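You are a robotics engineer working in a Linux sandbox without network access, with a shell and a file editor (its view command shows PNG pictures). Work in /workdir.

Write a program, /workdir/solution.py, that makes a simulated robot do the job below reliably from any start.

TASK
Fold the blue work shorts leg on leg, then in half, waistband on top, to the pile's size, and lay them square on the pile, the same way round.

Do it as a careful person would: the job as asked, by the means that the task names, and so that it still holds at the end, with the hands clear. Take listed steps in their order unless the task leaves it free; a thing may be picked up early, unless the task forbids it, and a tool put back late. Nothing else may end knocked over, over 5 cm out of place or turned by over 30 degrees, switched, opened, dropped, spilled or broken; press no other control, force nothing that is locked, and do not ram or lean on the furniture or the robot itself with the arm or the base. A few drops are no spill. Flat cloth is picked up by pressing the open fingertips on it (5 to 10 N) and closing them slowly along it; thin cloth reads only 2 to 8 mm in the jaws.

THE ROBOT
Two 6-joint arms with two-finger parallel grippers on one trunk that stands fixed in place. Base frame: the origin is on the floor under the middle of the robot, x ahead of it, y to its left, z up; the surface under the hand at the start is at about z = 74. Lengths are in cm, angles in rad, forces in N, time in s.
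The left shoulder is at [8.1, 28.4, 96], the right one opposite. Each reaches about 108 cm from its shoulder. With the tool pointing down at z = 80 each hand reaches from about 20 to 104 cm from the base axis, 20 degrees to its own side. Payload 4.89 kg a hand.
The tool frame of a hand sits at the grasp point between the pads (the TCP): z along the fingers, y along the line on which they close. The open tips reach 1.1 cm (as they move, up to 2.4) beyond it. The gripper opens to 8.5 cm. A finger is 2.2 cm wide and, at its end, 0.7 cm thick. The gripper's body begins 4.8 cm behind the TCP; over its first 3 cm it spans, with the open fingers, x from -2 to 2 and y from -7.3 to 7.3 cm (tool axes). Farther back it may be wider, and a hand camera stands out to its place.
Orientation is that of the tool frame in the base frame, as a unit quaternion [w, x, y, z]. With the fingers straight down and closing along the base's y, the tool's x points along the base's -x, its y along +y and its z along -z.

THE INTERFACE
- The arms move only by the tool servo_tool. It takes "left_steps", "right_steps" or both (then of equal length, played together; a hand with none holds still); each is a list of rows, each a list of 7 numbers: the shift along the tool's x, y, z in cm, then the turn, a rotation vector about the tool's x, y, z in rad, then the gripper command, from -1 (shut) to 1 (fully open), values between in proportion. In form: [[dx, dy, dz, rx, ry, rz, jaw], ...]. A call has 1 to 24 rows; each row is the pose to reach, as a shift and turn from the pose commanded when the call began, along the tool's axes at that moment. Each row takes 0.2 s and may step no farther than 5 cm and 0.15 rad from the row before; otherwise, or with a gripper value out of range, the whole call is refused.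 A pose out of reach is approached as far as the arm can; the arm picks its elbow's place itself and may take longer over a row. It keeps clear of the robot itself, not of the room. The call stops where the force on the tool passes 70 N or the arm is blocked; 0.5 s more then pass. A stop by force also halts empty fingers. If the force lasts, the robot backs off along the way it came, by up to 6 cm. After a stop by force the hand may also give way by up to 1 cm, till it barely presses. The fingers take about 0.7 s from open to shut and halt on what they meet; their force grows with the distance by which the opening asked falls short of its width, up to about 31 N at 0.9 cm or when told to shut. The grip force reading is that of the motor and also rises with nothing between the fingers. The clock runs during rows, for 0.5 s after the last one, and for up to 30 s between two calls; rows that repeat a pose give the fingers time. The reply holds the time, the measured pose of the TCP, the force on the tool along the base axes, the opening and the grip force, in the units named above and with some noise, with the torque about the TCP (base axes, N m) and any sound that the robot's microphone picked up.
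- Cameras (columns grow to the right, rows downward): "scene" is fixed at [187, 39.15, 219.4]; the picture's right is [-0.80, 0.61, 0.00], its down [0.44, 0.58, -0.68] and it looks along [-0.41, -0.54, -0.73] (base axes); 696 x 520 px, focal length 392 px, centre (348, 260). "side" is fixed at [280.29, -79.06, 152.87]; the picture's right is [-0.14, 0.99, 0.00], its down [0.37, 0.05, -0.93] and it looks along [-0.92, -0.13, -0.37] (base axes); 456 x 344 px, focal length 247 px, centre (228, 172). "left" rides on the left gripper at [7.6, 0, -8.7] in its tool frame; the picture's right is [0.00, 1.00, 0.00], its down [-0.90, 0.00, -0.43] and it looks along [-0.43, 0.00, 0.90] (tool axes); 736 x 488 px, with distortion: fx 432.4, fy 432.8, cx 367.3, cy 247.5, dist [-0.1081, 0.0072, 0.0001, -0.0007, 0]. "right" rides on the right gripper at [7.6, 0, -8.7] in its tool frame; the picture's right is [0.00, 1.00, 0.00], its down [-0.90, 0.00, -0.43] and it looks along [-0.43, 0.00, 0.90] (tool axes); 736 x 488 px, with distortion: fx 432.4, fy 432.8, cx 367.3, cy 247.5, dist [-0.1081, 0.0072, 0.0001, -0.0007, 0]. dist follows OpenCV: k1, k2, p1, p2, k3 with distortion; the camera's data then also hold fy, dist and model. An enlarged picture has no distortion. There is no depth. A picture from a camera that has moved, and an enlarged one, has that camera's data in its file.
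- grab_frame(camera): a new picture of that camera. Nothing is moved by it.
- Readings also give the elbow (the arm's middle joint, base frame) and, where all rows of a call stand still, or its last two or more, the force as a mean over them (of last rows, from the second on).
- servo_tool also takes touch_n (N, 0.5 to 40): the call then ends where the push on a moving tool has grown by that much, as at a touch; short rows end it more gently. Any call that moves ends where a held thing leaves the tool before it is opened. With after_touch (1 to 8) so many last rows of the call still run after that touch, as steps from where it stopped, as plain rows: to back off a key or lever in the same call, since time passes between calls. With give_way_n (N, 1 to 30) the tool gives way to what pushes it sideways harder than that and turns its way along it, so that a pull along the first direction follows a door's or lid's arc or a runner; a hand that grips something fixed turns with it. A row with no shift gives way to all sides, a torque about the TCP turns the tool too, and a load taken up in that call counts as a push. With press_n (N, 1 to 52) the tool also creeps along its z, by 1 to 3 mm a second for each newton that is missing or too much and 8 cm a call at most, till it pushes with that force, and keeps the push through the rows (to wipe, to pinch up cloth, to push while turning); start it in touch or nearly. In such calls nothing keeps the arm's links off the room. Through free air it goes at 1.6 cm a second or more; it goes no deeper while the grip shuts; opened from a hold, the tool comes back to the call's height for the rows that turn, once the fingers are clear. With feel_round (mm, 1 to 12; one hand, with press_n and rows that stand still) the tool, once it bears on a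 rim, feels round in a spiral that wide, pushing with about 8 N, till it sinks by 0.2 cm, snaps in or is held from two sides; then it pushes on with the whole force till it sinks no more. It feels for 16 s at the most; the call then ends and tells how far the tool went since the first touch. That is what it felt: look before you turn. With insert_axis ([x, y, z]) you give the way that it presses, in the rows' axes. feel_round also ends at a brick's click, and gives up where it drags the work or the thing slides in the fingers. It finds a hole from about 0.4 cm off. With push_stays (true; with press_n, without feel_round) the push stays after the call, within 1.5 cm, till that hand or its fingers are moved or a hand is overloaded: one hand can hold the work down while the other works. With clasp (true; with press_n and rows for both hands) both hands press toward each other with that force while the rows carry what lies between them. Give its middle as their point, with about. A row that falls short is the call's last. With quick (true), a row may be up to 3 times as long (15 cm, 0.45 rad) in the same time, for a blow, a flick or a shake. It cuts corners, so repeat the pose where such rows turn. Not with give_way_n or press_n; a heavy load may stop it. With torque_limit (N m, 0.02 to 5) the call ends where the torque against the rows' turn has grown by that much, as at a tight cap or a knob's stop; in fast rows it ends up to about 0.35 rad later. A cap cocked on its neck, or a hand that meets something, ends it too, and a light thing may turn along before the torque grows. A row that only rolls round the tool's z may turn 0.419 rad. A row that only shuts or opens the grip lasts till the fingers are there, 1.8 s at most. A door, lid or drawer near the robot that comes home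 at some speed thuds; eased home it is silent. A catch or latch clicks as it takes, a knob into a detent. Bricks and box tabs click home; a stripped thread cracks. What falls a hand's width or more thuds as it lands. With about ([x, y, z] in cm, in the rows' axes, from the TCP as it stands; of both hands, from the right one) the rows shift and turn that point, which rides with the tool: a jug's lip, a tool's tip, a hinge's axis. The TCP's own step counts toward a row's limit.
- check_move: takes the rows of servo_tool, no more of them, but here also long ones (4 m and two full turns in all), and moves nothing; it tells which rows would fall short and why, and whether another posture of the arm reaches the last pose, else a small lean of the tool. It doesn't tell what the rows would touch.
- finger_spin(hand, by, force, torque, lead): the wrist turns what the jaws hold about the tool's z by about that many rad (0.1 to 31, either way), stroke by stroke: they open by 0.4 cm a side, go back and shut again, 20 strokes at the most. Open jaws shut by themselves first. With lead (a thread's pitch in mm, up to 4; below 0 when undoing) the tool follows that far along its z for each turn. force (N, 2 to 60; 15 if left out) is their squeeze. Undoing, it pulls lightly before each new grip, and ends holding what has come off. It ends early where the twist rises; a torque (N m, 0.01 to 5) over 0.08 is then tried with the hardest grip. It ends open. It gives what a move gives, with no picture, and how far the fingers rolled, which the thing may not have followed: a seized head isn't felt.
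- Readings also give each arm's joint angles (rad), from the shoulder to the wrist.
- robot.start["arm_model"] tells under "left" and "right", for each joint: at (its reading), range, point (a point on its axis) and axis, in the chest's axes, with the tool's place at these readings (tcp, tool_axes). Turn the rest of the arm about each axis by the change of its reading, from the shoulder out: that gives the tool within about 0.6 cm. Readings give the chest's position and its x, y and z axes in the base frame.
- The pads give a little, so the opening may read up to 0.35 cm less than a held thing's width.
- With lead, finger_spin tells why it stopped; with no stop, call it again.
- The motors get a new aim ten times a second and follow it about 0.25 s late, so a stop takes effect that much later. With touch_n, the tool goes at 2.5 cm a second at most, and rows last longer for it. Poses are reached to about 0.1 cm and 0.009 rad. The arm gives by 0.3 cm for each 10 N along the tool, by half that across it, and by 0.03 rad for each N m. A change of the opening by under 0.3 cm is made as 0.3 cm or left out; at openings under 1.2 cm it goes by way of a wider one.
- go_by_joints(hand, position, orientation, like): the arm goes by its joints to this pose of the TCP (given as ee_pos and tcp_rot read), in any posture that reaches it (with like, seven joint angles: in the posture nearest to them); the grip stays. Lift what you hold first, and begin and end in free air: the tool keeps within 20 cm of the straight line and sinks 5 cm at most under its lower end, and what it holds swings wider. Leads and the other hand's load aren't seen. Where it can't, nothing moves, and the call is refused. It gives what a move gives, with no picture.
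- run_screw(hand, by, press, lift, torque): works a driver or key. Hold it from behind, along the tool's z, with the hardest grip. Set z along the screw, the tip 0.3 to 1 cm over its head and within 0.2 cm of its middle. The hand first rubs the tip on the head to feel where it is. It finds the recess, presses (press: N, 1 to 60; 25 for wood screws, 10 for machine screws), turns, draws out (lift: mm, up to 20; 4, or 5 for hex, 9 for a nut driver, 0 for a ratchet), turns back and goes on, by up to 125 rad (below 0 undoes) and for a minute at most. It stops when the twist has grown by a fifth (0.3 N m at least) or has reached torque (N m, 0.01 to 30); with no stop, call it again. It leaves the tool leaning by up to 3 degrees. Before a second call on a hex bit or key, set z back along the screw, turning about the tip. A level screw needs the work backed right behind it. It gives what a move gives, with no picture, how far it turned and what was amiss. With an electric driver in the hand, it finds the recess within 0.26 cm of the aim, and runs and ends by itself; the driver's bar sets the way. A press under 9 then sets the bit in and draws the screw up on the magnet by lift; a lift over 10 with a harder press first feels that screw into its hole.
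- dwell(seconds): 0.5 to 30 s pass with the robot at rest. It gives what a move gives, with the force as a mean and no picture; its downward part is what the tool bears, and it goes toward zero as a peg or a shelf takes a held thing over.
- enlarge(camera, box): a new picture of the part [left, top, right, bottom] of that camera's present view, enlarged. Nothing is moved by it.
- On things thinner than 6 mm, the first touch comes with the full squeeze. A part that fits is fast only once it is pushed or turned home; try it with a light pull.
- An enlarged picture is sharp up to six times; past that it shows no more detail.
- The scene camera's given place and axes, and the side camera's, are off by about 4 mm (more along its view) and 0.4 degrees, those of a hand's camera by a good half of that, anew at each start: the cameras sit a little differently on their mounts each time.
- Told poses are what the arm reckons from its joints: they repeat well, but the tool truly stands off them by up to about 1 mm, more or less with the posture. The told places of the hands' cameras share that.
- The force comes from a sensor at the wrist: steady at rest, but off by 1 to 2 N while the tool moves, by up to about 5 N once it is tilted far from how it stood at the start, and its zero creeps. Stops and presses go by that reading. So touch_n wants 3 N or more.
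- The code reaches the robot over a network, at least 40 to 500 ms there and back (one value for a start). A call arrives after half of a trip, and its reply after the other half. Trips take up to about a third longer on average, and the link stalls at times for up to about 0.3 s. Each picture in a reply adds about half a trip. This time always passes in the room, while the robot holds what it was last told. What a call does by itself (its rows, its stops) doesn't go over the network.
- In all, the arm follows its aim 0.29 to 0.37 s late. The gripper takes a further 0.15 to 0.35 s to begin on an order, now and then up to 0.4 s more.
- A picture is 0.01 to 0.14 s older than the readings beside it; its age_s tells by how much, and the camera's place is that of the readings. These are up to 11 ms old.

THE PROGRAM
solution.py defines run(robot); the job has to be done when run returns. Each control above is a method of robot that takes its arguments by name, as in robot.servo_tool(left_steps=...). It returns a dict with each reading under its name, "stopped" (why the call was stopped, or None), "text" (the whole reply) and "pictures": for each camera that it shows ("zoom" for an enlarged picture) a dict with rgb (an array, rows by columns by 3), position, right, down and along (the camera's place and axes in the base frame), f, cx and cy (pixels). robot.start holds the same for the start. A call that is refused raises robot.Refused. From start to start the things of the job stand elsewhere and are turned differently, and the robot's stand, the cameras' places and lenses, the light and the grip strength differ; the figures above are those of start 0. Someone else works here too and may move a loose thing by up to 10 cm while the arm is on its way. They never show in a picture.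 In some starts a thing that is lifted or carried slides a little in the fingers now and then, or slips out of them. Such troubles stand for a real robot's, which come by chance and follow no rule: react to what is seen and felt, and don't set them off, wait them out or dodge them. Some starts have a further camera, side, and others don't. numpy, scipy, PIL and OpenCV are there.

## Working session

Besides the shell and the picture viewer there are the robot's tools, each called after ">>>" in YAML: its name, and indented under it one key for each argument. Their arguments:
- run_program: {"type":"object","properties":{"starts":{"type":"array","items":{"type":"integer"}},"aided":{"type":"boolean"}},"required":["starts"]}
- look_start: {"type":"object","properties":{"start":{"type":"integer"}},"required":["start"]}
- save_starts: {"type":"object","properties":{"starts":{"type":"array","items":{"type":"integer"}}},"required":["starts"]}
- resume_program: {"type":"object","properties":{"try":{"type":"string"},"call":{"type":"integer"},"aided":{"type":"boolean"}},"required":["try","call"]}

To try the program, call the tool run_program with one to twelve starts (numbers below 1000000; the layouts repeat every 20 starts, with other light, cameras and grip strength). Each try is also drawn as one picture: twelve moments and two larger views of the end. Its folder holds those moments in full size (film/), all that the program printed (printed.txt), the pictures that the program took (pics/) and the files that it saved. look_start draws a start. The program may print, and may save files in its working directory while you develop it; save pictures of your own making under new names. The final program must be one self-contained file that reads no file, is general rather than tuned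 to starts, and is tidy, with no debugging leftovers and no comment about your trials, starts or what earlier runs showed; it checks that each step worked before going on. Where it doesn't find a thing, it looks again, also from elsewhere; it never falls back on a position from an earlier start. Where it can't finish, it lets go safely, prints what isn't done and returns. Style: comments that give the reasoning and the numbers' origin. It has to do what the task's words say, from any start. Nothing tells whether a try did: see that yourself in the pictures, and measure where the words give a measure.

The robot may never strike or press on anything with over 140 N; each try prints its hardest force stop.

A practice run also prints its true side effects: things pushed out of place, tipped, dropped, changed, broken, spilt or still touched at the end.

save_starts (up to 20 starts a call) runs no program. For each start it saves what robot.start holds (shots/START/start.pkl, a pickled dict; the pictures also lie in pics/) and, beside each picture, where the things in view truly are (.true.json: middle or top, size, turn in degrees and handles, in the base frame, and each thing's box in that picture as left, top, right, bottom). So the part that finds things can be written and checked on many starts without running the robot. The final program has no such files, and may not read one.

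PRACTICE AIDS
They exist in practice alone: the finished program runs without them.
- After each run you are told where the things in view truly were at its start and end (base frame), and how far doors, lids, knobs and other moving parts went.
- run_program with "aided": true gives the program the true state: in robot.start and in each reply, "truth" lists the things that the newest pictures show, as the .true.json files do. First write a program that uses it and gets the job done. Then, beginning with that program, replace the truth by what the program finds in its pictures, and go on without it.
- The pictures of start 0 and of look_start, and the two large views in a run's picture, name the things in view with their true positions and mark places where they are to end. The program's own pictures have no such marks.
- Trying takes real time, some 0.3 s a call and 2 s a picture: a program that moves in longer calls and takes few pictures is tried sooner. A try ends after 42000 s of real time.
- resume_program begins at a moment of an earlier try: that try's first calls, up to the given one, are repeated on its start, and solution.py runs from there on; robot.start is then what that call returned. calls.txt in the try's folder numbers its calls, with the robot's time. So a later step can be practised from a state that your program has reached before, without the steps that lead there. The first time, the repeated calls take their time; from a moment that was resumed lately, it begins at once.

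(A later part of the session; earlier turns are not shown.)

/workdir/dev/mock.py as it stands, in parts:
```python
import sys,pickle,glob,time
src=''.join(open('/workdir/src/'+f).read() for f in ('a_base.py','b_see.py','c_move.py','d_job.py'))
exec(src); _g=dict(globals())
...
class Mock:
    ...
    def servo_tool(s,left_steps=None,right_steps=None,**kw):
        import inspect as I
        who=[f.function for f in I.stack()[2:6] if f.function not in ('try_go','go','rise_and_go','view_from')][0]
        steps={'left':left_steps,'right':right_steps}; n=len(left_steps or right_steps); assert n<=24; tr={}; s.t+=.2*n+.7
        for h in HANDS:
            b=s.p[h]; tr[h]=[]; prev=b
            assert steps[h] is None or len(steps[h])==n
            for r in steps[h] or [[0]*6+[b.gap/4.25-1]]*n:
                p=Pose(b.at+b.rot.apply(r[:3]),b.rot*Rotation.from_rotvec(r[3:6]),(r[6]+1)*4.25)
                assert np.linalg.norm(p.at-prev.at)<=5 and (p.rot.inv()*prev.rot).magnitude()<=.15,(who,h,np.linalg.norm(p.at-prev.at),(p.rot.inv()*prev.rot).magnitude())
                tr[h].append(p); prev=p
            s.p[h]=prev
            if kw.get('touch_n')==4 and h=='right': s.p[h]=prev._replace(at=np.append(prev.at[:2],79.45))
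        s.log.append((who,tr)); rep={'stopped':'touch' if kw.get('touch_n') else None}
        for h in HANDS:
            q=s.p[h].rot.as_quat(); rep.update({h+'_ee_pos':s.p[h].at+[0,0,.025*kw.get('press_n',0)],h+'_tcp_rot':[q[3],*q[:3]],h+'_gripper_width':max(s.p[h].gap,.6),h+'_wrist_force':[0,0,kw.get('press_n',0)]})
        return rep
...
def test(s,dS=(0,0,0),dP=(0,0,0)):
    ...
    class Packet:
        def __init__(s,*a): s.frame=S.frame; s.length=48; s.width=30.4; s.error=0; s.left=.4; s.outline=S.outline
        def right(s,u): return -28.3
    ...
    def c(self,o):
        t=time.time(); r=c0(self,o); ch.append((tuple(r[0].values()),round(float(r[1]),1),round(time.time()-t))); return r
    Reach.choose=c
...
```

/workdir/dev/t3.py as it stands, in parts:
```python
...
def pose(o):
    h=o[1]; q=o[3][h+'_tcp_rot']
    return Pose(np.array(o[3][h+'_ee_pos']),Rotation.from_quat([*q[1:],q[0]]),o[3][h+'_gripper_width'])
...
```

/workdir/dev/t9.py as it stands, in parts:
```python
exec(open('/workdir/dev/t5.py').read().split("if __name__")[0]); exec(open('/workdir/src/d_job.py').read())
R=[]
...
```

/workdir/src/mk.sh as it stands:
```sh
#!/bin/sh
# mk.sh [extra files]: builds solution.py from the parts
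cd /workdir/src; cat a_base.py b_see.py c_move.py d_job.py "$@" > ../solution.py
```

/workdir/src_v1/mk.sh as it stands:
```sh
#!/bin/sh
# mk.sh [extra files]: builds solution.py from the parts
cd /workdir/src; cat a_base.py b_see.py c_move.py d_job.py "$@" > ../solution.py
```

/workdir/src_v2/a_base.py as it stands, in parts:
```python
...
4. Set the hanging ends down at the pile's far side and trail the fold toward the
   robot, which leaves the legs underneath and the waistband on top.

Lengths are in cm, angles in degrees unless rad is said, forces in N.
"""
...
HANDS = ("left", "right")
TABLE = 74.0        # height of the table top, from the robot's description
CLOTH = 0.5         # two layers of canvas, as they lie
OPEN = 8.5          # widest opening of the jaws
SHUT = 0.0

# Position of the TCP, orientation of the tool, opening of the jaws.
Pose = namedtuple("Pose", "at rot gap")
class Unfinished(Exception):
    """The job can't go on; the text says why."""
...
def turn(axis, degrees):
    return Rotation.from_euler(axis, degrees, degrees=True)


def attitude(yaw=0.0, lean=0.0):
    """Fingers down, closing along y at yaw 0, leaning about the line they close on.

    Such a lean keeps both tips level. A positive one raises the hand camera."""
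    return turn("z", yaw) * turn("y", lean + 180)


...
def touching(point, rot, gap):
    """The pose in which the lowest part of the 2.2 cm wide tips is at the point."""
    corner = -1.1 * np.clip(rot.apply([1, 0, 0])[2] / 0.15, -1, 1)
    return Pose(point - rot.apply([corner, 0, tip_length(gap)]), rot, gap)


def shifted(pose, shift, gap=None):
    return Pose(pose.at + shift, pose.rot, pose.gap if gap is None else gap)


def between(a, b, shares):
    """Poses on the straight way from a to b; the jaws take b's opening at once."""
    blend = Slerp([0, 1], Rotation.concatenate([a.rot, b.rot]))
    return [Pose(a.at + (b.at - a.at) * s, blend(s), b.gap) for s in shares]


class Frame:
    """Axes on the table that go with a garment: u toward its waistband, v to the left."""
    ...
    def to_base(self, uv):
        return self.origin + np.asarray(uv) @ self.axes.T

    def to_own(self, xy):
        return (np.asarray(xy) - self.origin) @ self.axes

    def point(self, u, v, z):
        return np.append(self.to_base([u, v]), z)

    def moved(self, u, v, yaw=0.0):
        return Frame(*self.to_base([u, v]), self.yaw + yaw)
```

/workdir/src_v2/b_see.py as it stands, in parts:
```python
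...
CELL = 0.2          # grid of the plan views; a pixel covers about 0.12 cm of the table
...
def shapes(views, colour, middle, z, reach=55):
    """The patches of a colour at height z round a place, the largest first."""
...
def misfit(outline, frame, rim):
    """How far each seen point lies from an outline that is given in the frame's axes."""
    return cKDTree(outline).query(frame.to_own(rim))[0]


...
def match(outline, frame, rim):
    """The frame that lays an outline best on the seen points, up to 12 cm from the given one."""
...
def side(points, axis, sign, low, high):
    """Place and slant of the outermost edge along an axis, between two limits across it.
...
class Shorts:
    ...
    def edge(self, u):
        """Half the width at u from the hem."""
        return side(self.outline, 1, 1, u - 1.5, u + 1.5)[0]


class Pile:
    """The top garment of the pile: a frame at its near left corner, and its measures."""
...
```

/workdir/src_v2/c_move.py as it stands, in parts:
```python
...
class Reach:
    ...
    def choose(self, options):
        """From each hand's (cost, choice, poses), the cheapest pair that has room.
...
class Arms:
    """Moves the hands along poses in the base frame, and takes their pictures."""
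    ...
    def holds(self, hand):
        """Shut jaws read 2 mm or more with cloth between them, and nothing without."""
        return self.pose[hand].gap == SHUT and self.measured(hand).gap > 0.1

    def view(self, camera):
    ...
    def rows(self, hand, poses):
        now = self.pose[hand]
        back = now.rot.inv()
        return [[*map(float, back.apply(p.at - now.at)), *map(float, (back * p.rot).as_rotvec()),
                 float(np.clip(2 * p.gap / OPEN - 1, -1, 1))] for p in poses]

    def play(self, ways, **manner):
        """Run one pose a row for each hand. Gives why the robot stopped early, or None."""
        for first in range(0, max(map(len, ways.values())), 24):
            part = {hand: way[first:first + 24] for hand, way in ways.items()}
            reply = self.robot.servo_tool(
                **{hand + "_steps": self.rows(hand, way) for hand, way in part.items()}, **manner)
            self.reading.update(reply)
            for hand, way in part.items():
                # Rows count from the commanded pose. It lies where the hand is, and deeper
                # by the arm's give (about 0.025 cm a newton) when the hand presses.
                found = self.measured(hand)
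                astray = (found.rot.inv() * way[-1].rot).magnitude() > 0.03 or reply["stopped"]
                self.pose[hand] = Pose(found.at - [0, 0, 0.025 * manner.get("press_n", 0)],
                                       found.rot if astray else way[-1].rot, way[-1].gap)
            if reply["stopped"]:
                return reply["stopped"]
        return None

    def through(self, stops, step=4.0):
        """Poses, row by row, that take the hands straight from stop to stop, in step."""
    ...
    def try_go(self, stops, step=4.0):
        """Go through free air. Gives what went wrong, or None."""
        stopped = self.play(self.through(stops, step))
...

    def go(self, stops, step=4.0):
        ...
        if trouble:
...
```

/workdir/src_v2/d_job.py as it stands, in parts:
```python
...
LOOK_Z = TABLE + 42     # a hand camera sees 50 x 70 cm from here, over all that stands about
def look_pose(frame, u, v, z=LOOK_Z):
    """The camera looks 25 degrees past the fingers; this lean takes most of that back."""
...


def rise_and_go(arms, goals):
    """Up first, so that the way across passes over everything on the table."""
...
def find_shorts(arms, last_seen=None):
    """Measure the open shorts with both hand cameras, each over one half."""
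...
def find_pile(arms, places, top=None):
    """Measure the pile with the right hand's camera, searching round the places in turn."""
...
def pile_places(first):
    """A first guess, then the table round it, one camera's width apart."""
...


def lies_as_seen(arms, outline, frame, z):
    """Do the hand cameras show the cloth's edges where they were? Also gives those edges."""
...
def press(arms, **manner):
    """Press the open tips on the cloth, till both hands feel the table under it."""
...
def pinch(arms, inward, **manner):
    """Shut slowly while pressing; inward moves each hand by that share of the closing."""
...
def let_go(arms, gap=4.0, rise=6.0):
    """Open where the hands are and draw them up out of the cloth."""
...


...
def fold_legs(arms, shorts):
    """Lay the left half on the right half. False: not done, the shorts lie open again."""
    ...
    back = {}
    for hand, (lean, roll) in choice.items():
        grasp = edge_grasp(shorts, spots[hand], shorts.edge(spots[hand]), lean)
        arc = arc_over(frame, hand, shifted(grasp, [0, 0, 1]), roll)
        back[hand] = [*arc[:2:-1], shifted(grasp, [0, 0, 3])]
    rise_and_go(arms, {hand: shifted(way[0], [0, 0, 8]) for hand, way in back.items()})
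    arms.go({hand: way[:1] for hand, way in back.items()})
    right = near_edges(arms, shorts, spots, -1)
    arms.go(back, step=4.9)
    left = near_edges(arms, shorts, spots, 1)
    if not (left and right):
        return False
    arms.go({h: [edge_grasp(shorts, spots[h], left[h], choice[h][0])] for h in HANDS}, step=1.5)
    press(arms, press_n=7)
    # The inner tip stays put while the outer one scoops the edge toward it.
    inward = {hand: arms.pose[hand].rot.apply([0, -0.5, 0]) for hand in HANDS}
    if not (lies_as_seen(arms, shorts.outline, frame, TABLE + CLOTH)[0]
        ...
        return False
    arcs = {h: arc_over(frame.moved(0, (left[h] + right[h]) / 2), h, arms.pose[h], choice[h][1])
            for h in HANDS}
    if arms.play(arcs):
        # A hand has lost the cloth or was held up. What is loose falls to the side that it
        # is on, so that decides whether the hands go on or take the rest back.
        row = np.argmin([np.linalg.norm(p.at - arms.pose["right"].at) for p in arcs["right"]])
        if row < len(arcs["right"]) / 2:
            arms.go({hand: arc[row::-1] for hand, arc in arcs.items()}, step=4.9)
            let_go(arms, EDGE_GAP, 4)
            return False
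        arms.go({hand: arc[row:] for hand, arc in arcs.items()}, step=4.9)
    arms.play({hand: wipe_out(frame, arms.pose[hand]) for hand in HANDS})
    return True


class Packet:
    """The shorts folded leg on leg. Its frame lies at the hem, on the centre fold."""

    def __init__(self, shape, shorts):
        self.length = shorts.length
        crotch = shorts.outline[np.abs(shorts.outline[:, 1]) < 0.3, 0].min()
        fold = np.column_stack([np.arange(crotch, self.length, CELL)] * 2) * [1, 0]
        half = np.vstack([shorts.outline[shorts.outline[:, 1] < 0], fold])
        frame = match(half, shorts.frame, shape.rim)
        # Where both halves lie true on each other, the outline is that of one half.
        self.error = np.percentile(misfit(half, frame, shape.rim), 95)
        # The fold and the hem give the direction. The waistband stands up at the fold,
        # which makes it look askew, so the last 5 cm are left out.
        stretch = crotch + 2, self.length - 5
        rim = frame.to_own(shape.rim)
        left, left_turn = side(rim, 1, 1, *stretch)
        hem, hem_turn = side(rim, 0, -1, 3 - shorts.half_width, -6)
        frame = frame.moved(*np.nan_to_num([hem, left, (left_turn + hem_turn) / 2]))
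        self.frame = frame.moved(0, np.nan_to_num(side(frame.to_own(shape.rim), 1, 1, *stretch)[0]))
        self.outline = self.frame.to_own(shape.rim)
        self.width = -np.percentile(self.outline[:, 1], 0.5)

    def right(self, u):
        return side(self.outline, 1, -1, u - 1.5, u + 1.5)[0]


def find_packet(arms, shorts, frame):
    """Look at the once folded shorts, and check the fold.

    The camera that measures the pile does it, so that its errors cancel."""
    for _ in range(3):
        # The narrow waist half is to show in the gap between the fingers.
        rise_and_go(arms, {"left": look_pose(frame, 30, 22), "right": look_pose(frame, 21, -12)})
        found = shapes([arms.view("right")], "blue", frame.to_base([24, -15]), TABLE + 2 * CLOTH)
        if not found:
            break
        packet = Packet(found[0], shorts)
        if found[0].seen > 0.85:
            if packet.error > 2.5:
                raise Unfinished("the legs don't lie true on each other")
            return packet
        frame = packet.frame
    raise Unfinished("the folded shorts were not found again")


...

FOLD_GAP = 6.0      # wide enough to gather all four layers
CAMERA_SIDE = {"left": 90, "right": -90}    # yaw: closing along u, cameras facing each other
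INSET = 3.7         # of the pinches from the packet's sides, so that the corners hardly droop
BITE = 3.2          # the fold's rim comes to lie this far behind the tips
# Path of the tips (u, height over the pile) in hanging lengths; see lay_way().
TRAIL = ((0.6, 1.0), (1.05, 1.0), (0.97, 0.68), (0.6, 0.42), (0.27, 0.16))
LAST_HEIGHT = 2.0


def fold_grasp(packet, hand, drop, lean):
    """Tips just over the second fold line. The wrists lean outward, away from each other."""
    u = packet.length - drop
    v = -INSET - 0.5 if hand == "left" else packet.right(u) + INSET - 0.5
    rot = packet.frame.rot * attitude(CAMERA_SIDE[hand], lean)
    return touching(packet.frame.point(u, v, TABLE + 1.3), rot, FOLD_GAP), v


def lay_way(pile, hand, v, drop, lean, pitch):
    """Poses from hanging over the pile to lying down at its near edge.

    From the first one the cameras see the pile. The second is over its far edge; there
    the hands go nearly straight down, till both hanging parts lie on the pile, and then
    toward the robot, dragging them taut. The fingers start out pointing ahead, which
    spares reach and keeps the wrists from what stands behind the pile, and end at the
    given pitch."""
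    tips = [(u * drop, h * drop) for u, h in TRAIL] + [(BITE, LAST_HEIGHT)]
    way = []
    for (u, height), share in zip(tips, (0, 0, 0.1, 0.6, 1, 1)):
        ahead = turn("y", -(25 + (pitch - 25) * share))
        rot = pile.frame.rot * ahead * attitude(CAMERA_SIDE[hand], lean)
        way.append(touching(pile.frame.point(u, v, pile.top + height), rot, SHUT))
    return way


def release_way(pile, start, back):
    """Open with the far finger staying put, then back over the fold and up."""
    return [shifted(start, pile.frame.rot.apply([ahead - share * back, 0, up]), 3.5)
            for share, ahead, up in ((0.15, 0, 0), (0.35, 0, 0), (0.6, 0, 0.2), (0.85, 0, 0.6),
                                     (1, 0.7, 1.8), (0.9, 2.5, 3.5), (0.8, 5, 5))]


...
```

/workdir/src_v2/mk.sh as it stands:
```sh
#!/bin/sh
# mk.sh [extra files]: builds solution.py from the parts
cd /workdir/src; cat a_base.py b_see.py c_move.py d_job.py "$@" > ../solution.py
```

```bash
cd /workdir; python3 - <<'E'
import re
def sub(path, old, new):
    s=open(path).read(); assert s.count(old)==1,(path,s.count(old),old); open(path,'w').write(s.replace(old,new))
A,B,C,D=('src/'+f for f in ('a_base.py','b_see.py','c_move.py','d_job.py'))

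sub(A,'''   robot, which leaves the legs underneath and the waistband on top.
''','''   robot, which leaves the legs underneath and the waistband on top.
5. Pat the corners of the fold flat, take the hands away and check the edges.
''')

sub(B,'''        """Half the width at u from the hem."""
        return side(self.outline, 1, 1, u - 1.5, u + 1.5)[0]
''','''        """Half the width at u from the hem, from whichever sides were in sight there."""
        return np.nanmean([sign * side(self.outline, 1, sign, u - 1.5, u + 1.5)[0]
                           for sign in (1, -1)])
''')

sub(C,'''            reply = self.robot.servo_tool(
                **{hand + "_steps": self.rows(hand, way) for hand, way in part.items()}, **manner)
''','''            steps = {hand + "_steps": self.rows(hand, way) for hand, way in part.items()}
            try:
                reply = self.robot.servo_tool(**steps, **manner)
            except self.robot.Refused as why:       # a hand has fallen behind by more than a row
                return str(why)
''')

sub(D,'arms.go(back, step=4.9)','arms.go(back, step=LONG_STEP)')
sub(D,'arms.go({hand: arc[row::-1] for hand, arc in arcs.items()}, step=4.9)','arms.go({hand: arc[row::-1] for hand, arc in arcs.items()}, step=LONG_STEP)')
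sub(D,'arms.go({hand: arc[row:] for hand, arc in arcs.items()}, step=4.9)','arms.go({hand: arc[row:] for hand, arc in arcs.items()}, step=LONG_STEP)')
sub(A,'''SHUT = 0.0
''','''SHUT = 0.0
LONG_STEP = 4.6     # a row may be 5 cm long; the rest is left for the arm's errors
''')

s=open(D).read()
i=s.index('class Packet:'); j=s.index('def find_packet')
s=s[:i]+'''class Packet:
    """The shorts folded leg on leg. Its frame lies at the hem, on the centre fold."""

    def __init__(self, shape, shorts):
        self.shorts = shorts
        crotch = shorts.outline[np.abs(shorts.outline[:, 1]) < 0.3, 0].min()
        fold = np.column_stack([np.arange(crotch, shorts.length, CELL)] * 2) * [1, 0]
        half = np.vstack([shorts.outline[shorts.outline[:, 1] < 0], fold])
        frame = match(half, shorts.frame, shape.rim)
        # Where both halves lie true on each other, the outline is that of one half.
        self.error = np.percentile(misfit(half, frame, shape.rim), 95)
        # The fold and the hem give the direction in a first pass, the origin in a second.
        # The waistband stands up at the fold and looks askew there, so 5 cm are left out.
        for _ in range(2):
            rim = frame.to_own(shape.rim)
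            left, left_turn = side(rim, 1, 1, crotch + 2, shorts.length - 5)
            hem, hem_turn = side(rim, 0, -1, 3 - shorts.half_width, -6)
            frame = frame.moved(*np.nan_to_num([hem, left, (left_turn + hem_turn) / 2]))
        self.frame, self.outline = frame, frame.to_own(shape.rim)
        self.width = -np.percentile(self.outline[:, 1], 0.5)
        # The outer half of the waistband lies flat, so the length is taken there.
        top = side(self.outline, 0, 1, -0.58 * shorts.half_width, -0.29 * shorts.half_width)[0]
        self.length = top if abs(top - shorts.length) < 2 else shorts.length

    def right(self, u):
        """The v of the open side at u. Where a finger hides it, that of the lower half."""
        seen = side(self.outline, 1, -1, u - 1.5, u + 1.5)[0]
        return seen if np.isfinite(seen) else -self.shorts.edge(u)


'''+s[j:]

i=s.index('FOLD_GAP = 6.0')
s=s[:i]+'''FOLD_GAP = 6.0      # wide enough to gather all four layers
CAMERA_SIDE = {"left": 90, "right": -90}    # yaw: closing along u, cameras facing each other
OUTWARD = {"left": 1, "right": -1}          # along v, away from the other hand
# Of the pinches from the packet's sides: near enough that the corners hardly droop. The
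# open side gets 1 cm less than the stiff, round centre fold.
INSET = {"left": 4.2, "right": 3.2}
BITE = 3.2          # the fold's rim lies this far behind the tips: half the gathered cloth
FOLD_ROUND = 1.6    # what the round of four layers adds to the length of the upper half
SPREAD = 0.8        # the round centre fold spreads by this much once it lies double
# Path of the tips (u, height over the pile) in pile lengths; see lay_way().
TRAIL = ((0.6, 1.0), (1.02, 1.0), (0.95, 0.66), (0.58, 0.41), (0.26, 0.16))
LAST_HEIGHT = 2.0   # of the tips over the pile when they open: the four layers under them


def fold_grasp(packet, pile, hand, lean):
    """Tips just over the second fold line, and their v. The wrists lean away from each other."""
    u = packet.length - (pile.length - FOLD_ROUND)
    v = (0 if hand == "left" else packet.right(u)) - OUTWARD[hand] * INSET[hand]
    rot = packet.frame.rot * attitude(CAMERA_SIDE[hand], lean)
    return touching(packet.frame.point(u, v, TABLE + 2 * CLOTH + 0.3), rot, FOLD_GAP), v


def lay_way(pile, hand, v, lean, pitch):
    """Poses from hanging over the pile to lying down at its near edge.

    From the first one the cameras see the pile. The second is over its far edge; there
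    the hands go nearly straight down, till both hanging parts lie on the pile, and then
    toward the robot, dragging them taut. The fingers start out pointing 25 degrees ahead,
    which spares reach and keeps the wrists from what stands behind the pile, and end at
    the given pitch."""
    tips = [(u * pile.length, h * pile.length) for u, h in TRAIL] + [(BITE, LAST_HEIGHT)]
    way = []
    for (u, height), share in zip(tips, (0, 0, 0.1, 0.6, 1, 1)):
        ahead = turn("y", -(25 + (pitch - 25) * share))
        rot = pile.frame.rot * ahead * attitude(CAMERA_SIDE[hand], lean)
        way.append(touching(pile.frame.point(u, v, pile.top + height), rot, SHUT))
    return way


def release_way(pile, start, back):
    """Open with the far finger staying put, then back over the fold and up."""
    return [shifted(start, pile.frame.rot.apply([ahead - share * back, 0, up]), 3.5)
            for share, ahead, up in ((0.15, 0, 0), (0.35, 0, 0), (0.6, 0, 0.2), (0.85, 0, 0.6),
                                     (1, 0.7, 1.8), (0.9, 2.5, 3.5), (0.8, 5, 5))]


def pat_way(pile, hand, v, rot):
    """Shut tips over a corner of the fold, about 2 cm from both edges, and down on it.

    Outside the pinches the corners stay standing, up to 4 cm high, till they are pressed."""
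    return [touching(pile.frame.point(2, v + 1.5 * OUTWARD[hand], pile.top + height), rot, SHUT)
            for height in (5.5, 2 * CLOTH - 0.2)]


def plan_lay(arms, pile, offsets, leans, lift):
    """Choose each hand's lean, last pitch and way back, as the arms have room."""
    options = {hand: [] for hand in HANDS}
    for hand, v in offsets.items():
        for lean, pitch, back in itertools.product(leans[hand], (25, 10, -5, -20), (4, 0)):
            way = lay_way(pile, hand, v, lean, pitch)
            poses = [*lift(hand, lean), *way, *release_way(pile, way[-1], back)[3:5],
                     *pat_way(pile, hand, v, way[-1].rot)]
            # In cm of room: what a departure from the first choice has to gain.
            cost = 0.03 * abs(lean - 40) + 0.03 * (25 - pitch) + 0.2 * (4 - back)
            options[hand].append((cost, (lean, pitch, back), poses))
    choice, room = arms.reach.choose(options)
    if room < -1:
        raise Unfinished("the arms can't reach the pile where it lies")
    return choice


def pile_moved(arms, pile):
    """Look past the hanging shorts at the pile. If it lies elsewhere now, take that over."""
    views = [arms.view(hand) for hand in HANDS]
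    found = shapes(views, "shaded beige", pile.middle, pile.top - Pile.ROUNDING, 28)
    shape = min(found, key=lambda s: np.linalg.norm(s.cells - pile.middle, axis=1).min(), default=None)
    if shape is None or len(shape.rim) < 100:       # under 10 cm of edge tell nothing
        return False
    frame = match(pile.outline, pile.frame, shape.rim)
    middle = frame.to_base(pile.frame.to_own(pile.middle))
    # Shadows add false edges, so it is the share of edges that fit that counts. These
    # slanting views are good to about 1 cm, so a smaller shift is left to the earlier ones.
    before, now = (np.mean(misfit(pile.outline, f, shape.rim) < 0.9) for f in (pile.frame, frame))
    if now < max(0.6, before + 0.15) or np.linalg.norm(middle - pile.middle) < 1.3:
        return False
    pile.middle, pile.frame = middle, frame
    return True


def pinch_fold_line(arms, packet, grasp):
    """Pinch all layers at the given poses. False: the packet has moved, or wasn't caught."""
    arms.go({hand: [shifted(pose, [0, 0, 12])] for hand, pose in grasp.items()})
    if not lies_as_seen(arms, packet.outline, packet.frame, TABLE + 2 * CLOTH)[0]:
        return False
    arms.go({hand: [shifted(pose, [0, 0, 3]), pose] for hand, pose in grasp.items()}, step=3)
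    # The hands lean, but are to press straight down; one axis has to serve for both.
    down = np.mean([pose.rot.inv().apply([0, 0, -1]) for pose in grasp.values()], axis=0)
    manner = {"press_n": 8, "insert_axis": [float(x) for x in down / np.linalg.norm(down)]}
    press(arms, **manner)
    if pinch(arms, {hand: np.zeros(3) for hand in HANDS}, **manner):
        return True
    let_go(arms, FOLD_GAP)
    return False


def pat_corners(arms, pile, offsets):
    """Press both corners of the fold down once, with no more force than a pinch takes."""
    ways = {hand: pat_way(pile, hand, v, arms.pose[hand].rot) for hand, v in offsets.items()}
    above = {hand: way[:1] for hand, way in ways.items()}
    arms.try_go(above, step=2)
    arms.play(arms.through({hand: way[1:] for hand, way in ways.items()}, 0.5), touch_n=8)
    arms.try_go(above, step=1.2)


def fold_onto_pile(arms, packet, pile):
    """Fold in half and lay on the pile. False: not done, the packet is on the table again."""
    shift = (packet.width - pile.width - SPREAD) / 2        # middle on middle
    offsets = {hand: fold_grasp(packet, pile, hand, 0)[1] + shift for hand in HANDS}

    def lift(hand, lean):
        grasp = fold_grasp(packet, pile, hand, lean)[0]
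        return [grasp, shifted(grasp, [0, 0, pile.length])]

    def ways():
        return {h: lay_way(pile, h, offsets[h], *choice[h][:2]) for h in HANDS}

    def carry(stops, step):
        return not arms.try_go(stops, step) and all(arms.holds(hand) for hand in HANDS)

    def glide_to(stop, rows):
        # Easing in and out keeps the hanging ends from swinging.
        ease = (1 - np.cos(np.linspace(0, np.pi, rows + 1)[1:])) / 2
        return carry({h: between(arms.pose[h], way[stop], ease) for h, way in ways().items()},
                     LONG_STEP)

    choice = plan_lay(arms, pile, offsets, {"left": (40, 50), "right": (40, 30)}, lift)
    if not pinch_fold_line(arms, packet, {h: lift(h, choice[h][0])[0] for h in HANDS}):
        return False
    low = {hand: shifted(arms.pose[hand], [0, 0, 2]) for hand in HANDS}
    high = {h: shifted(low[h], [0, 0, way[0].at[2] - low[h].at[2]]) for h, way in ways().items()}
    carried = carry({hand: [low[hand], high[hand]] for hand in HANDS}, 3) and glide_to(0, 20)
    if carried and pile_moved(arms, pile):
        choice = plan_lay(arms, pile, offsets, {h: choice[h][:1] for h in HANDS}, lambda *_: [])
    if not (carried and glide_to(1, 10)):       # back to where it was picked up
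        arms.go({h: [shifted(high[h], [0, 0, arms.pose[h].at[2] - high[h].at[2]]), low[h]]
                 for h in HANDS}, step=3)
        let_go(arms, FOLD_GAP)
        return False
    # Under 10 cm/s the cloth settles as fast as it is paid out.
    if not carry({hand: way[2:] for hand, way in ways().items()}, 1.9):
        # The pile bears the shorts by now, so even after a slip they are best laid right down.
        arms.go({hand: way[-1:] for hand, way in ways().items()}, step=1.9)
    arms.play({hand: release_way(pile, arms.pose[hand], choice[hand][2]) for hand in HANDS})
    pat_corners(arms, pile, offsets)
    return True


def inspect(arms, pile):
    """Take the hands away and check the shorts' edges. Gives how far each lies outside the pile's."""
    left, right = arms.pose["left"], arms.pose["right"]
    arms.try_go({"left": [shifted(left, [10, 6, 5]), shifted(left, [22, 30, 20], OPEN)],
                 "right": [shifted(right, [8, 0, 6]), shifted(right, [12, 0, 22], OPEN)]})
    for v in (0, 7, -7):
        rise_and_go(arms, {"right": look_pose(Frame(*pile.middle), 6, v, LOOK_Z + 4)})
        found = shapes([arms.view("right")], "blue", pile.middle, pile.top + 2 * CLOTH, 35)
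        if found:
            break
    else:
        raise Unfinished("the shorts aren't seen on the pile")
    low, high = np.percentile(pile.frame.to_own(found[0].rim), [0.5, 99.5], axis=0)
    out = {"near": -low[0], "far": high[0] - pile.length,
           "left": high[1], "right": -low[1] - pile.width}
    report = ", ".join(f"{name} {cm:+.1f}" for name, cm in out.items())
    # The task allows 2.5 cm inward and 1.5 cm outward; this view errs by up to 0.5 cm.
    if not all(-2.5 < cm < 2.0 for cm in out.values()):
        raise Unfinished(f"their edges lie off the pile's (cm outward: {report})")
    return report


# ---------------------------------------------------------------- the job

ATTEMPTS = 4        # at each pick-up; every one begins with a fresh look


def do_job(arms, to_do):
    """Go through the steps, striking each from the list once it is seen to have worked."""
    shorts = find_shorts(arms)
    # The left half goes onto the right one, so the search begins beside that.
    pile = find_pile(arms, pile_places(shorts.frame.to_base([15, -shorts.half_width - 25])))
    if not pile.waistband_far or max(abs(shorts.frame.yaw), abs(pile.frame.yaw)) > 30:
        raise Unfinished("the shorts and the pile are turned too far from each other")
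    for _ in range(ATTEMPTS):
        if fold_legs(arms, shorts):
            break
        shorts = find_shorts(arms, shorts.frame.to_base([shorts.length / 2, 0]))
    else:
        raise Unfinished("the left leg could not be picked up")
    packet = find_packet(arms, shorts, shorts.frame)
    to_do.pop(0)
    for _ in range(ATTEMPTS):
        pile = find_pile(arms, pile_places(pile.middle), pile.top)
        if fold_onto_pile(arms, packet, pile):
            break
        packet = find_packet(arms, shorts, packet.frame)
    else:
        raise Unfinished("the folded legs could not be picked up")
    to_do.pop(0)
    print(f"Done: the shorts lie folded on the pile (edges, cm outward: {inspect(arms, pile)}).")


def give_up(arms):
    """Lower what the hands hold till it lies on something, and let go of it there."""
    if any(arms.holds(hand) for hand in HANDS):
        down = max(0, min(pose.at[2] for pose in arms.pose.values()) - TABLE - 4)
        stops = {hand: [shifted(pose, [0, 0, -down])] for hand, pose in arms.pose.items()}
        arms.play(arms.through(stops, 0.5), touch_n=6)
    let_go(arms)


def run(robot):
    arms = Arms(robot)
    to_do = ["folding leg on leg", "folding in half", "laying square on the pile"]
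    try:
        do_job(arms, to_do)
    # An outline too scant to be measured ends in one of numpy's errors.
    except (Unfinished, robot.Refused, ValueError, IndexError) as why:
        give_up(arms)
        print(f"Not done: {', '.join(to_do)}. Reason: {why}.")
'''
open(D,'w').write(s)
E
sed -i "s/s.width=30.4; s.error=0/s.width=30.9; s.error=0/; s/s.length=48;/s.length=47.7;/" dev/mock.py
sed -i "s/if kw.get('touch_n')==4 and h=='right'/if kw.get('touch_n')==4 and h=='right'/; s/rep={'stopped':'touch' if kw.get('touch_n') else None}/rep={'stopped':'touch' if kw.get('touch_n')==4 else None}/" dev/mock.py
(python3 dev/mock.py 0 1 2 3 4 5 6 7 8 9 > /tmp/m1 2>&1 &  python3 dev/mock.py 10 11 12 13 14 15 16 17 18 19 > /tmp/m2 2>&1; wait); cat /tmp/m1 /tmp/m2 | cut -c1-260
```

```text
0 t90 [(((0, 20), (-8, 35)), 1.3, 0), (((50, 25, 4), (40, 25, 4)), 2.5, 0)] {'fold_legs:x': 0.2} []
1 t90 [(((0, 20), (16, 35)), 2.2, 0), (((50, -20, 4), (30, 25, 4)), 0.6, 2)] {'fold_onto_pile:l': 0.6, 'fold_onto_pile:x': -0.2, 'pat_corners:x': 0.4} []
2 t91 [(((0, 20), (16, 35)), 2.2, 0), (((50, -5, 0), (40, 25, 4)), 1.9, 1)] {} []
3 t91 [(((0, 20), (8, 35)), 2.5, 0), (((50, -5, 0), (40, 25, 4)), 1.6, 1)] {} []
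4 t90 [(((0, 20), (8, 35)), 2.5, 0), (((40, -5, 4), (40, 25, 4)), 2.5, 1)] {} []
5 t90 [(((-16, 20), (-8, 35)), 2.5, 0), (((50, 10, 4), (40, 25, 4)), 2.0, 1)] {} []
6 t90 [(((0, 20), (8, 35)), 1.4, 0), (((40, -20, 4), (40, 25, 4)), 1.0, 1)] {} []
7 t90 [(((0, 20), (8, 35)), 2.5, 0), (((40, 10, 4), (40, 25, 4)), 2.5, 0)] {} []
8 t90 [(((0, 20), (16, 35)), 2.2, 0), (((50, -20, 4), (40, 25, 4)), -0.2, 1)] {'fold_onto_pile:l': 0.6, 'fold_onto_pile:x': -0.2, 'pat_corners:x': 0.6} []
9 t91 [(((0, 20), (16, 35)), 2.5, 0), (((50, -20, 4), (40, 25, 4)), 1.6, 1)] {} []
10 t91 [(((8, 20), (16, 35)), 2.3, 0), (((50, -20, 0), (40, 25, 4)), 0.5, 2)] {'pat_corners:x': 0.5} []
11 t90 [(((0, 20), (16, 35)), 2.5, 0), (((40, -20, 4), (40, 25, 4)), 2.5, 1)] {} []
12 t91 [(((0, 20), (16, 35)), 2.2, 0), (((50, -20, 4), (40, 25, 4)), 0.0, 1)] {'carry:l': 0.7, 'fold_onto_pile:l': 0.3, 'fold_onto_pile:x': -0.5, 'pat_corners:l': 0.7, 'pat_corners:x': 0.1} []
13 t90 [(((0, 20), (16, 35)), 2.2, 0), (((40, -20, 4), (40, 25, 4)), 2.4, 1)] {} []
14 t90 [(((0, 20), (16, 35)), 2.5, 0), (((40, -20, 4), (40, 25, 4)), 1.2, 1)] {} []
15 t90 [(((0, 20), (-8, 35)), 0.4, 0), (((50, 25, 4), (40, 25, 4)), 2.5, 0)] {'fold_legs:r': 0.4} []
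16 t90 [(((0, 20), (16, 35)), 2.2, 0), (((40, -20, 4), (30, -20, 4)), 0.1, 1)] {'fold_onto_pile:x': 0.1, 'pat_corners:x': 0.3} []
17 t91 [(((0, 20), (8, 35)), 2.1, 0), (((50, -20, 0), (40, 25, 4)), 1.6, 1)] {} []
18 t90 [(((0, 20), (8, 35)), 2.3, 0), (((50, -5, 4), (40, 25, 4)), 2.2, 1)] {} []
19 t90 [(((0, 20), (16, 35)), 2.2, 0), (((50, -20, 0), (40, 25, 4)), -0.3, 1)] {'carry:l': 0.3, 'fold_onto_pile:l': 0.3, 'pat_corners:l': 0.3, 'pat_corners:x': -0.3, 'inspect:l': 0.7} []
```

```bash
cd /workdir; python3 - <<'E'
def sub(path, old, new):
    s=open(path).read(); assert s.count(old)==1,(path,s.count(old),old); open(path,'w').write(s.replace(old,new))
D='src/d_job.py'
sub(D,'''            poses = [*lift(hand, lean), *way, *release_way(pile, way[-1], back)[3:5],
                     *pat_way(pile, hand, v, way[-1].rot)]
''','''            poses = [*lift(hand, lean), *way, *release_way(pile, way[-1], back)[3:5]]
''')
s=open(D).read()
i=s.index('def pat_way'); j=s.index('def plan_lay'); s=s[:i]+s[j:]
i=s.index('def pat_corners'); j=s.index('def fold_onto_pile')
s=s[:i]+'''def pat_corners(arms, pile, offsets):
    """Press the fold's corners flat: outside the pinches they stand up to 4 cm high.

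    The shut tips come down about 2 cm from both edges, to the height of four layers."""
    options = {hand: [] for hand in HANDS}
    for (hand, v), pitch, upright in itertools.product(offsets.items(), (0, 15, 30), (0, 15)):
        rot = (pile.frame.rot * turn("y", pitch) * pile.frame.rot.inv()
               * arms.pose[hand].rot * turn("y", -upright))
        way = [touching(pile.frame.point(2, v + 1.5 * OUTWARD[hand], pile.top + height), rot, SHUT)
               for height in (5.5, 0.8)]
        options[hand].append((0.03 * (pitch + upright), way, way))
    ways, _ = arms.reach.choose(options)
    above = {hand: way[:1] for hand, way in ways.items()}
    if not arms.try_go(above, step=2):
        arms.play(arms.through({hand: way[1:] for hand, way in ways.items()}, 0.5), touch_n=8)
        arms.try_go(above, step=1.2)


'''+s[j:]
open(D,'w').write(s)
s=open('dev/mock.py').read()
s=s.replace("ch.append((tuple(r[0].values()),","ch.append((tuple(v if isinstance(v,tuple) else [round(x[0]/.03) for x in o[h] if x[1] is v][0] for h,v in r[0].items()),")
open('dev/mock.py','w').write(s)
E
(python3 dev/mock.py 0 1 2 3 4 5 6 7 8 9 > /tmp/m1 2>&1 &  python3 dev/mock.py 10 11 12 13 14 15 16 17 18 19 > /tmp/m2 2>&1; wait); cat /tmp/m1 /tmp/m2 | cut -c1-260
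```

```text
0 t90 [(((0, 20), (-8, 35)), 1.3, 0), (((50, 25, 4), (40, 25, 4)), 2.5, 0), ((0, 0), 2.5, 0)] {'fold_legs:x': 0.2} []
1 t91 [(((0, 20), (16, 35)), 2.2, 0), (((40, -20, 0), (40, 25, 4)), 0.9, 1), ((45, 0), 2.1, 0)] {} []
2 t91 [(((0, 20), (16, 35)), 2.2, 0), (((40, -5, 0), (40, 25, 4)), 2.3, 1), ((30, 0), 2.5, 0)] {} []
3 t91 [(((0, 20), (8, 35)), 2.5, 0), (((40, 10, 0), (40, 25, 4)), 1.7, 1), ((45, 0), 2.4, 0)] {} []
4 t90 [(((0, 20), (8, 35)), 2.5, 0), (((40, -5, 4), (40, 25, 4)), 2.5, 0), ((0, 0), 2.5, 0)] {} []
5 t90 [(((-16, 20), (-8, 35)), 2.5, 0), (((50, 10, 4), (40, 25, 4)), 2.0, 0), ((0, 0), 2.5, 0)] {} []
6 t90 [(((0, 20), (8, 35)), 1.4, 1), (((50, -5, 0), (40, 25, 4)), 1.7, 1), ((0, 0), 1.6, 0)] {} []
7 t90 [(((0, 20), (8, 35)), 2.5, 0), (((40, 10, 4), (40, 25, 4)), 2.5, 0), ((0, 0), 2.5, 0)] {} []
8 t91 [(((0, 20), (16, 35)), 2.2, 0), (((40, -20, 0), (40, 25, 4)), 1.8, 1), ((45, 0), 2.5, 0)] {} []
9 t92 [(((0, 20), (16, 35)), 2.5, 0), (((50, -5, 0), (40, 25, 4)), 2.5, 1), ((15, 0), 2.1, 0)] {} []
10 t91 [(((8, 20), (16, 35)), 2.3, 0), (((40, -20, 0), (40, 25, 4)), 2.0, 1), ((15, 0), 1.9, 0)] {} []
11 t90 [(((0, 20), (16, 35)), 2.5, 0), (((40, -20, 4), (40, 25, 4)), 2.5, 1), ((0, 0), 2.5, 0)] {} []
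12 t91 [(((0, 20), (16, 35)), 2.2, 0), (((40, -20, 0), (40, 25, 4)), 1.0, 1), ((45, 0), 2.3, 0)] {} []
13 t90 [(((0, 20), (16, 35)), 2.2, 0), (((40, -20, 4), (40, 25, 4)), 2.4, 1), ((0, 0), 2.5, 0)] {} []
14 t90 [(((0, 20), (16, 35)), 2.5, 0), (((40, -5, 0), (40, 25, 4)), 2.5, 1), ((15, 0), 1.7, 0)] {} []
15 t90 [(((0, 20), (-8, 35)), 0.4, 0), (((50, 25, 4), (40, 25, 4)), 2.5, 0), ((0, 0), 2.5, 0)] {'fold_legs:r': 0.4} []
16 t91 [(((0, 20), (16, 35)), 2.2, 0), (((40, -20, 0), (40, 25, 4)), 0.7, 1), ((45, 0), 2.5, 0)] {} []
17 t91 [(((0, 20), (8, 35)), 2.1, 0), (((50, -5, 0), (40, 25, 4)), 2.4, 1), ((45, 0), 2.5, 0)] {} []
18 t90 [(((0, 20), (8, 35)), 2.3, 0), (((50, -5, 4), (40, 25, 4)), 2.2, 0), ((0, 0), 2.5, 0)] {} []
19 t90 [(((0, 20), (16, 35)), 2.2, 0), (((40, -20, 0), (40, 25, 4)), 0.7, 1), ((45, 0), 2.5, 0)] {} []
```

```bash
cd /workdir; python3 - <<'E'
def sub(path, old, new):
    s=open(path).read(); assert s.count(old)==1,(path,s.count(old),old); open(path,'w').write(s.replace(old,new))
D='src/d_job.py'
sub(D,'''def lay_way(pile, hand, v, lean, pitch):''','''def over_pile(pile, hand, tips, lean, pitch):
    """Shut tips at (u, v, height over the pile). A positive pitch points the fingers ahead."""
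    rot = pile.frame.rot * turn("y", -pitch) * attitude(CAMERA_SIDE[hand], lean)
    return touching(pile.frame.point(*tips[:2], pile.top + tips[2]), rot, SHUT)


def lay_way(pile, hand, v, lean, pitch):''')
sub(D,'''    way = []
    for (u, height), share in zip(tips, (0, 0, 0.1, 0.6, 1, 1)):
        ahead = turn("y", -(25 + (pitch - 25) * share))
        rot = pile.frame.rot * ahead * attitude(CAMERA_SIDE[hand], lean)
        way.append(touching(pile.frame.point(u, v, pile.top + height), rot, SHUT))
    return way
''','''    return [over_pile(pile, hand, (u, v, height), lean, 25 + (pitch - 25) * share)
            for (u, height), share in zip(tips, (0, 0, 0.1, 0.6, 1, 1))]
''')
sub(D,'''    for (hand, v), pitch, upright in itertools.product(offsets.items(), (0, 15, 30), (0, 15)):
        rot = (pile.frame.rot * turn("y", pitch) * pile.frame.rot.inv()
               * arms.pose[hand].rot * turn("y", -upright))
        way = [touching(pile.frame.point(2, v + 1.5 * OUTWARD[hand], pile.top + height), rot, SHUT)
               for height in (5.5, 0.8)]
        options[hand].append((0.03 * (pitch + upright), way, way))
''','''    # Pitched by more than 35 degrees, the gripper's body would reach lower than its tips.
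    for hand, lean, pitch in itertools.product(HANDS, (40, 25), (25, 10, -5, -20, -35)):
        v = offsets[hand] + 1.5 * OUTWARD[hand]
        way = [over_pile(pile, hand, (2, v, height), lean, pitch) for height in (5.5, 0.8)]
        change = np.degrees((arms.pose[hand].rot.inv() * way[0].rot).magnitude())
        options[hand].append((TURN_COST * change, way, way))
''')
sub(D,'''            # In cm of room: what a departure from the first choice has to gain.
            cost = 0.03 * abs(lean - 40) + 0.03 * (25 - pitch) + 0.2 * (4 - back)
''','''            cost = TURN_COST * (abs(lean - 40) + 25 - pitch) + 0.2 * (4 - back)
''')
sub(D,'''LAST_HEIGHT = 2.0 ''','''TURN_COST = 0.03    # room that each degree away from the first choice has to gain
LAST_HEIGHT = 2.0 ''')
E
(python3 dev/mock.py 0 1 2 3 4 5 6 7 8 9 > /tmp/m1 2>&1 &  python3 dev/mock.py 10 11 12 13 14 15 16 17 18 19 > /tmp/m2 2>&1; wait); cat /tmp/m1 /tmp/m2 | cut -c1-260
```

```text
0 t90 [(((0, 20), (-8, 35)), 1.3, 0), (((50, 25, 4), (40, 25, 4)), 2.5, 0), ((10, 0), 2.4, 0)] {'fold_legs:x': 0.2} []
1 t91 [(((0, 20), (16, 35)), 2.2, 0), (((40, -20, 0), (40, 25, 4)), 0.9, 1), ((15, 15), 1.3, 0)] {} []
2 t91 [(((0, 20), (16, 35)), 2.2, 0), (((40, -5, 0), (40, 25, 4)), 2.3, 1), ((30, 0), 2.5, 0)] {} []
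3 t91 [(((0, 20), (8, 35)), 2.5, 0), (((40, 10, 0), (40, 25, 4)), 1.7, 1), ((33, 0), 2.4, 0)] {} []
4 t90 [(((0, 20), (8, 35)), 2.5, 0), (((40, -5, 4), (40, 25, 4)), 2.5, 0), ((0, 0), 2.5, 0)] {} []
5 t90 [(((-16, 20), (-8, 35)), 2.5, 0), (((50, 10, 4), (40, 25, 4)), 2.0, 0), ((10, 0), 2.5, 0)] {} []
6 t91 [(((0, 20), (8, 35)), 1.4, 1), (((50, -5, 0), (40, 25, 4)), 1.7, 1), ((39, 0), 2.3, 0)] {} []
7 t90 [(((0, 20), (8, 35)), 2.5, 0), (((40, 10, 4), (40, 25, 4)), 2.5, 0), ((0, 0), 2.5, 0)] {} []
8 t90 [(((0, 20), (16, 35)), 2.2, 0), (((40, -20, 0), (40, 25, 4)), 1.8, 1), ((15, 0), 1.5, 0)] {} []
9 t92 [(((0, 20), (16, 35)), 2.5, 0), (((50, -5, 0), (40, 25, 4)), 2.5, 1), ((32, 0), 2.5, 0)] {} []
10 t91 [(((8, 20), (16, 35)), 2.3, 0), (((40, -20, 0), (40, 25, 4)), 2.0, 1), ((15, 0), 1.9, 0)] {} []
11 t90 [(((0, 20), (16, 35)), 2.5, 0), (((40, -20, 4), (40, 25, 4)), 2.5, 0), ((0, 0), 2.5, 0)] {} []
12 t91 [(((0, 20), (16, 35)), 2.2, 0), (((40, -20, 0), (40, 25, 4)), 1.0, 1), ((15, 0), 0.8, 0)] {} []
13 t90 [(((0, 20), (16, 35)), 2.2, 0), (((40, -20, 4), (40, 25, 4)), 2.4, 1), ((0, 0), 2.5, 0)] {} []
14 t90 [(((0, 20), (16, 35)), 2.5, 0), (((40, -5, 0), (40, 25, 4)), 2.5, 1), ((33, 0), 2.5, 0)] {} []
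15 t90 [(((0, 20), (-8, 35)), 0.4, 0), (((50, 25, 4), (40, 25, 4)), 2.5, 0), ((10, 0), 2.5, 0)] {'fold_legs:r': 0.4} []
16 t91 [(((0, 20), (16, 35)), 2.2, 0), (((40, -20, 0), (40, 25, 4)), 0.7, 1), ((21, 33), 2.4, 0)] {} []
17 t91 [(((0, 20), (8, 35)), 2.1, 0), (((50, -5, 0), (40, 25, 4)), 2.4, 1), ((32, 0), 2.5, 0)] {} []
18 t90 [(((0, 20), (8, 35)), 2.3, 0), (((50, -5, 4), (40, 25, 4)), 2.2, 0), ((10, 0), 2.5, 0)] {} []
19 t90 [(((0, 20), (16, 35)), 2.2, 0), (((40, -20, 0), (40, 25, 4)), 0.7, 1), ((15, 0), 0.5, 0)] {'pat_corners:l': 0.6, 'pat_corners:x': 0.5} []
```

```bash
cd /workdir; src/mk.sh z_dev.py; python3 -c "import ast;ast.parse(open('solution.py').read())"; wc solution.py
```

```text
 1081  7192 54121 solution.py
```

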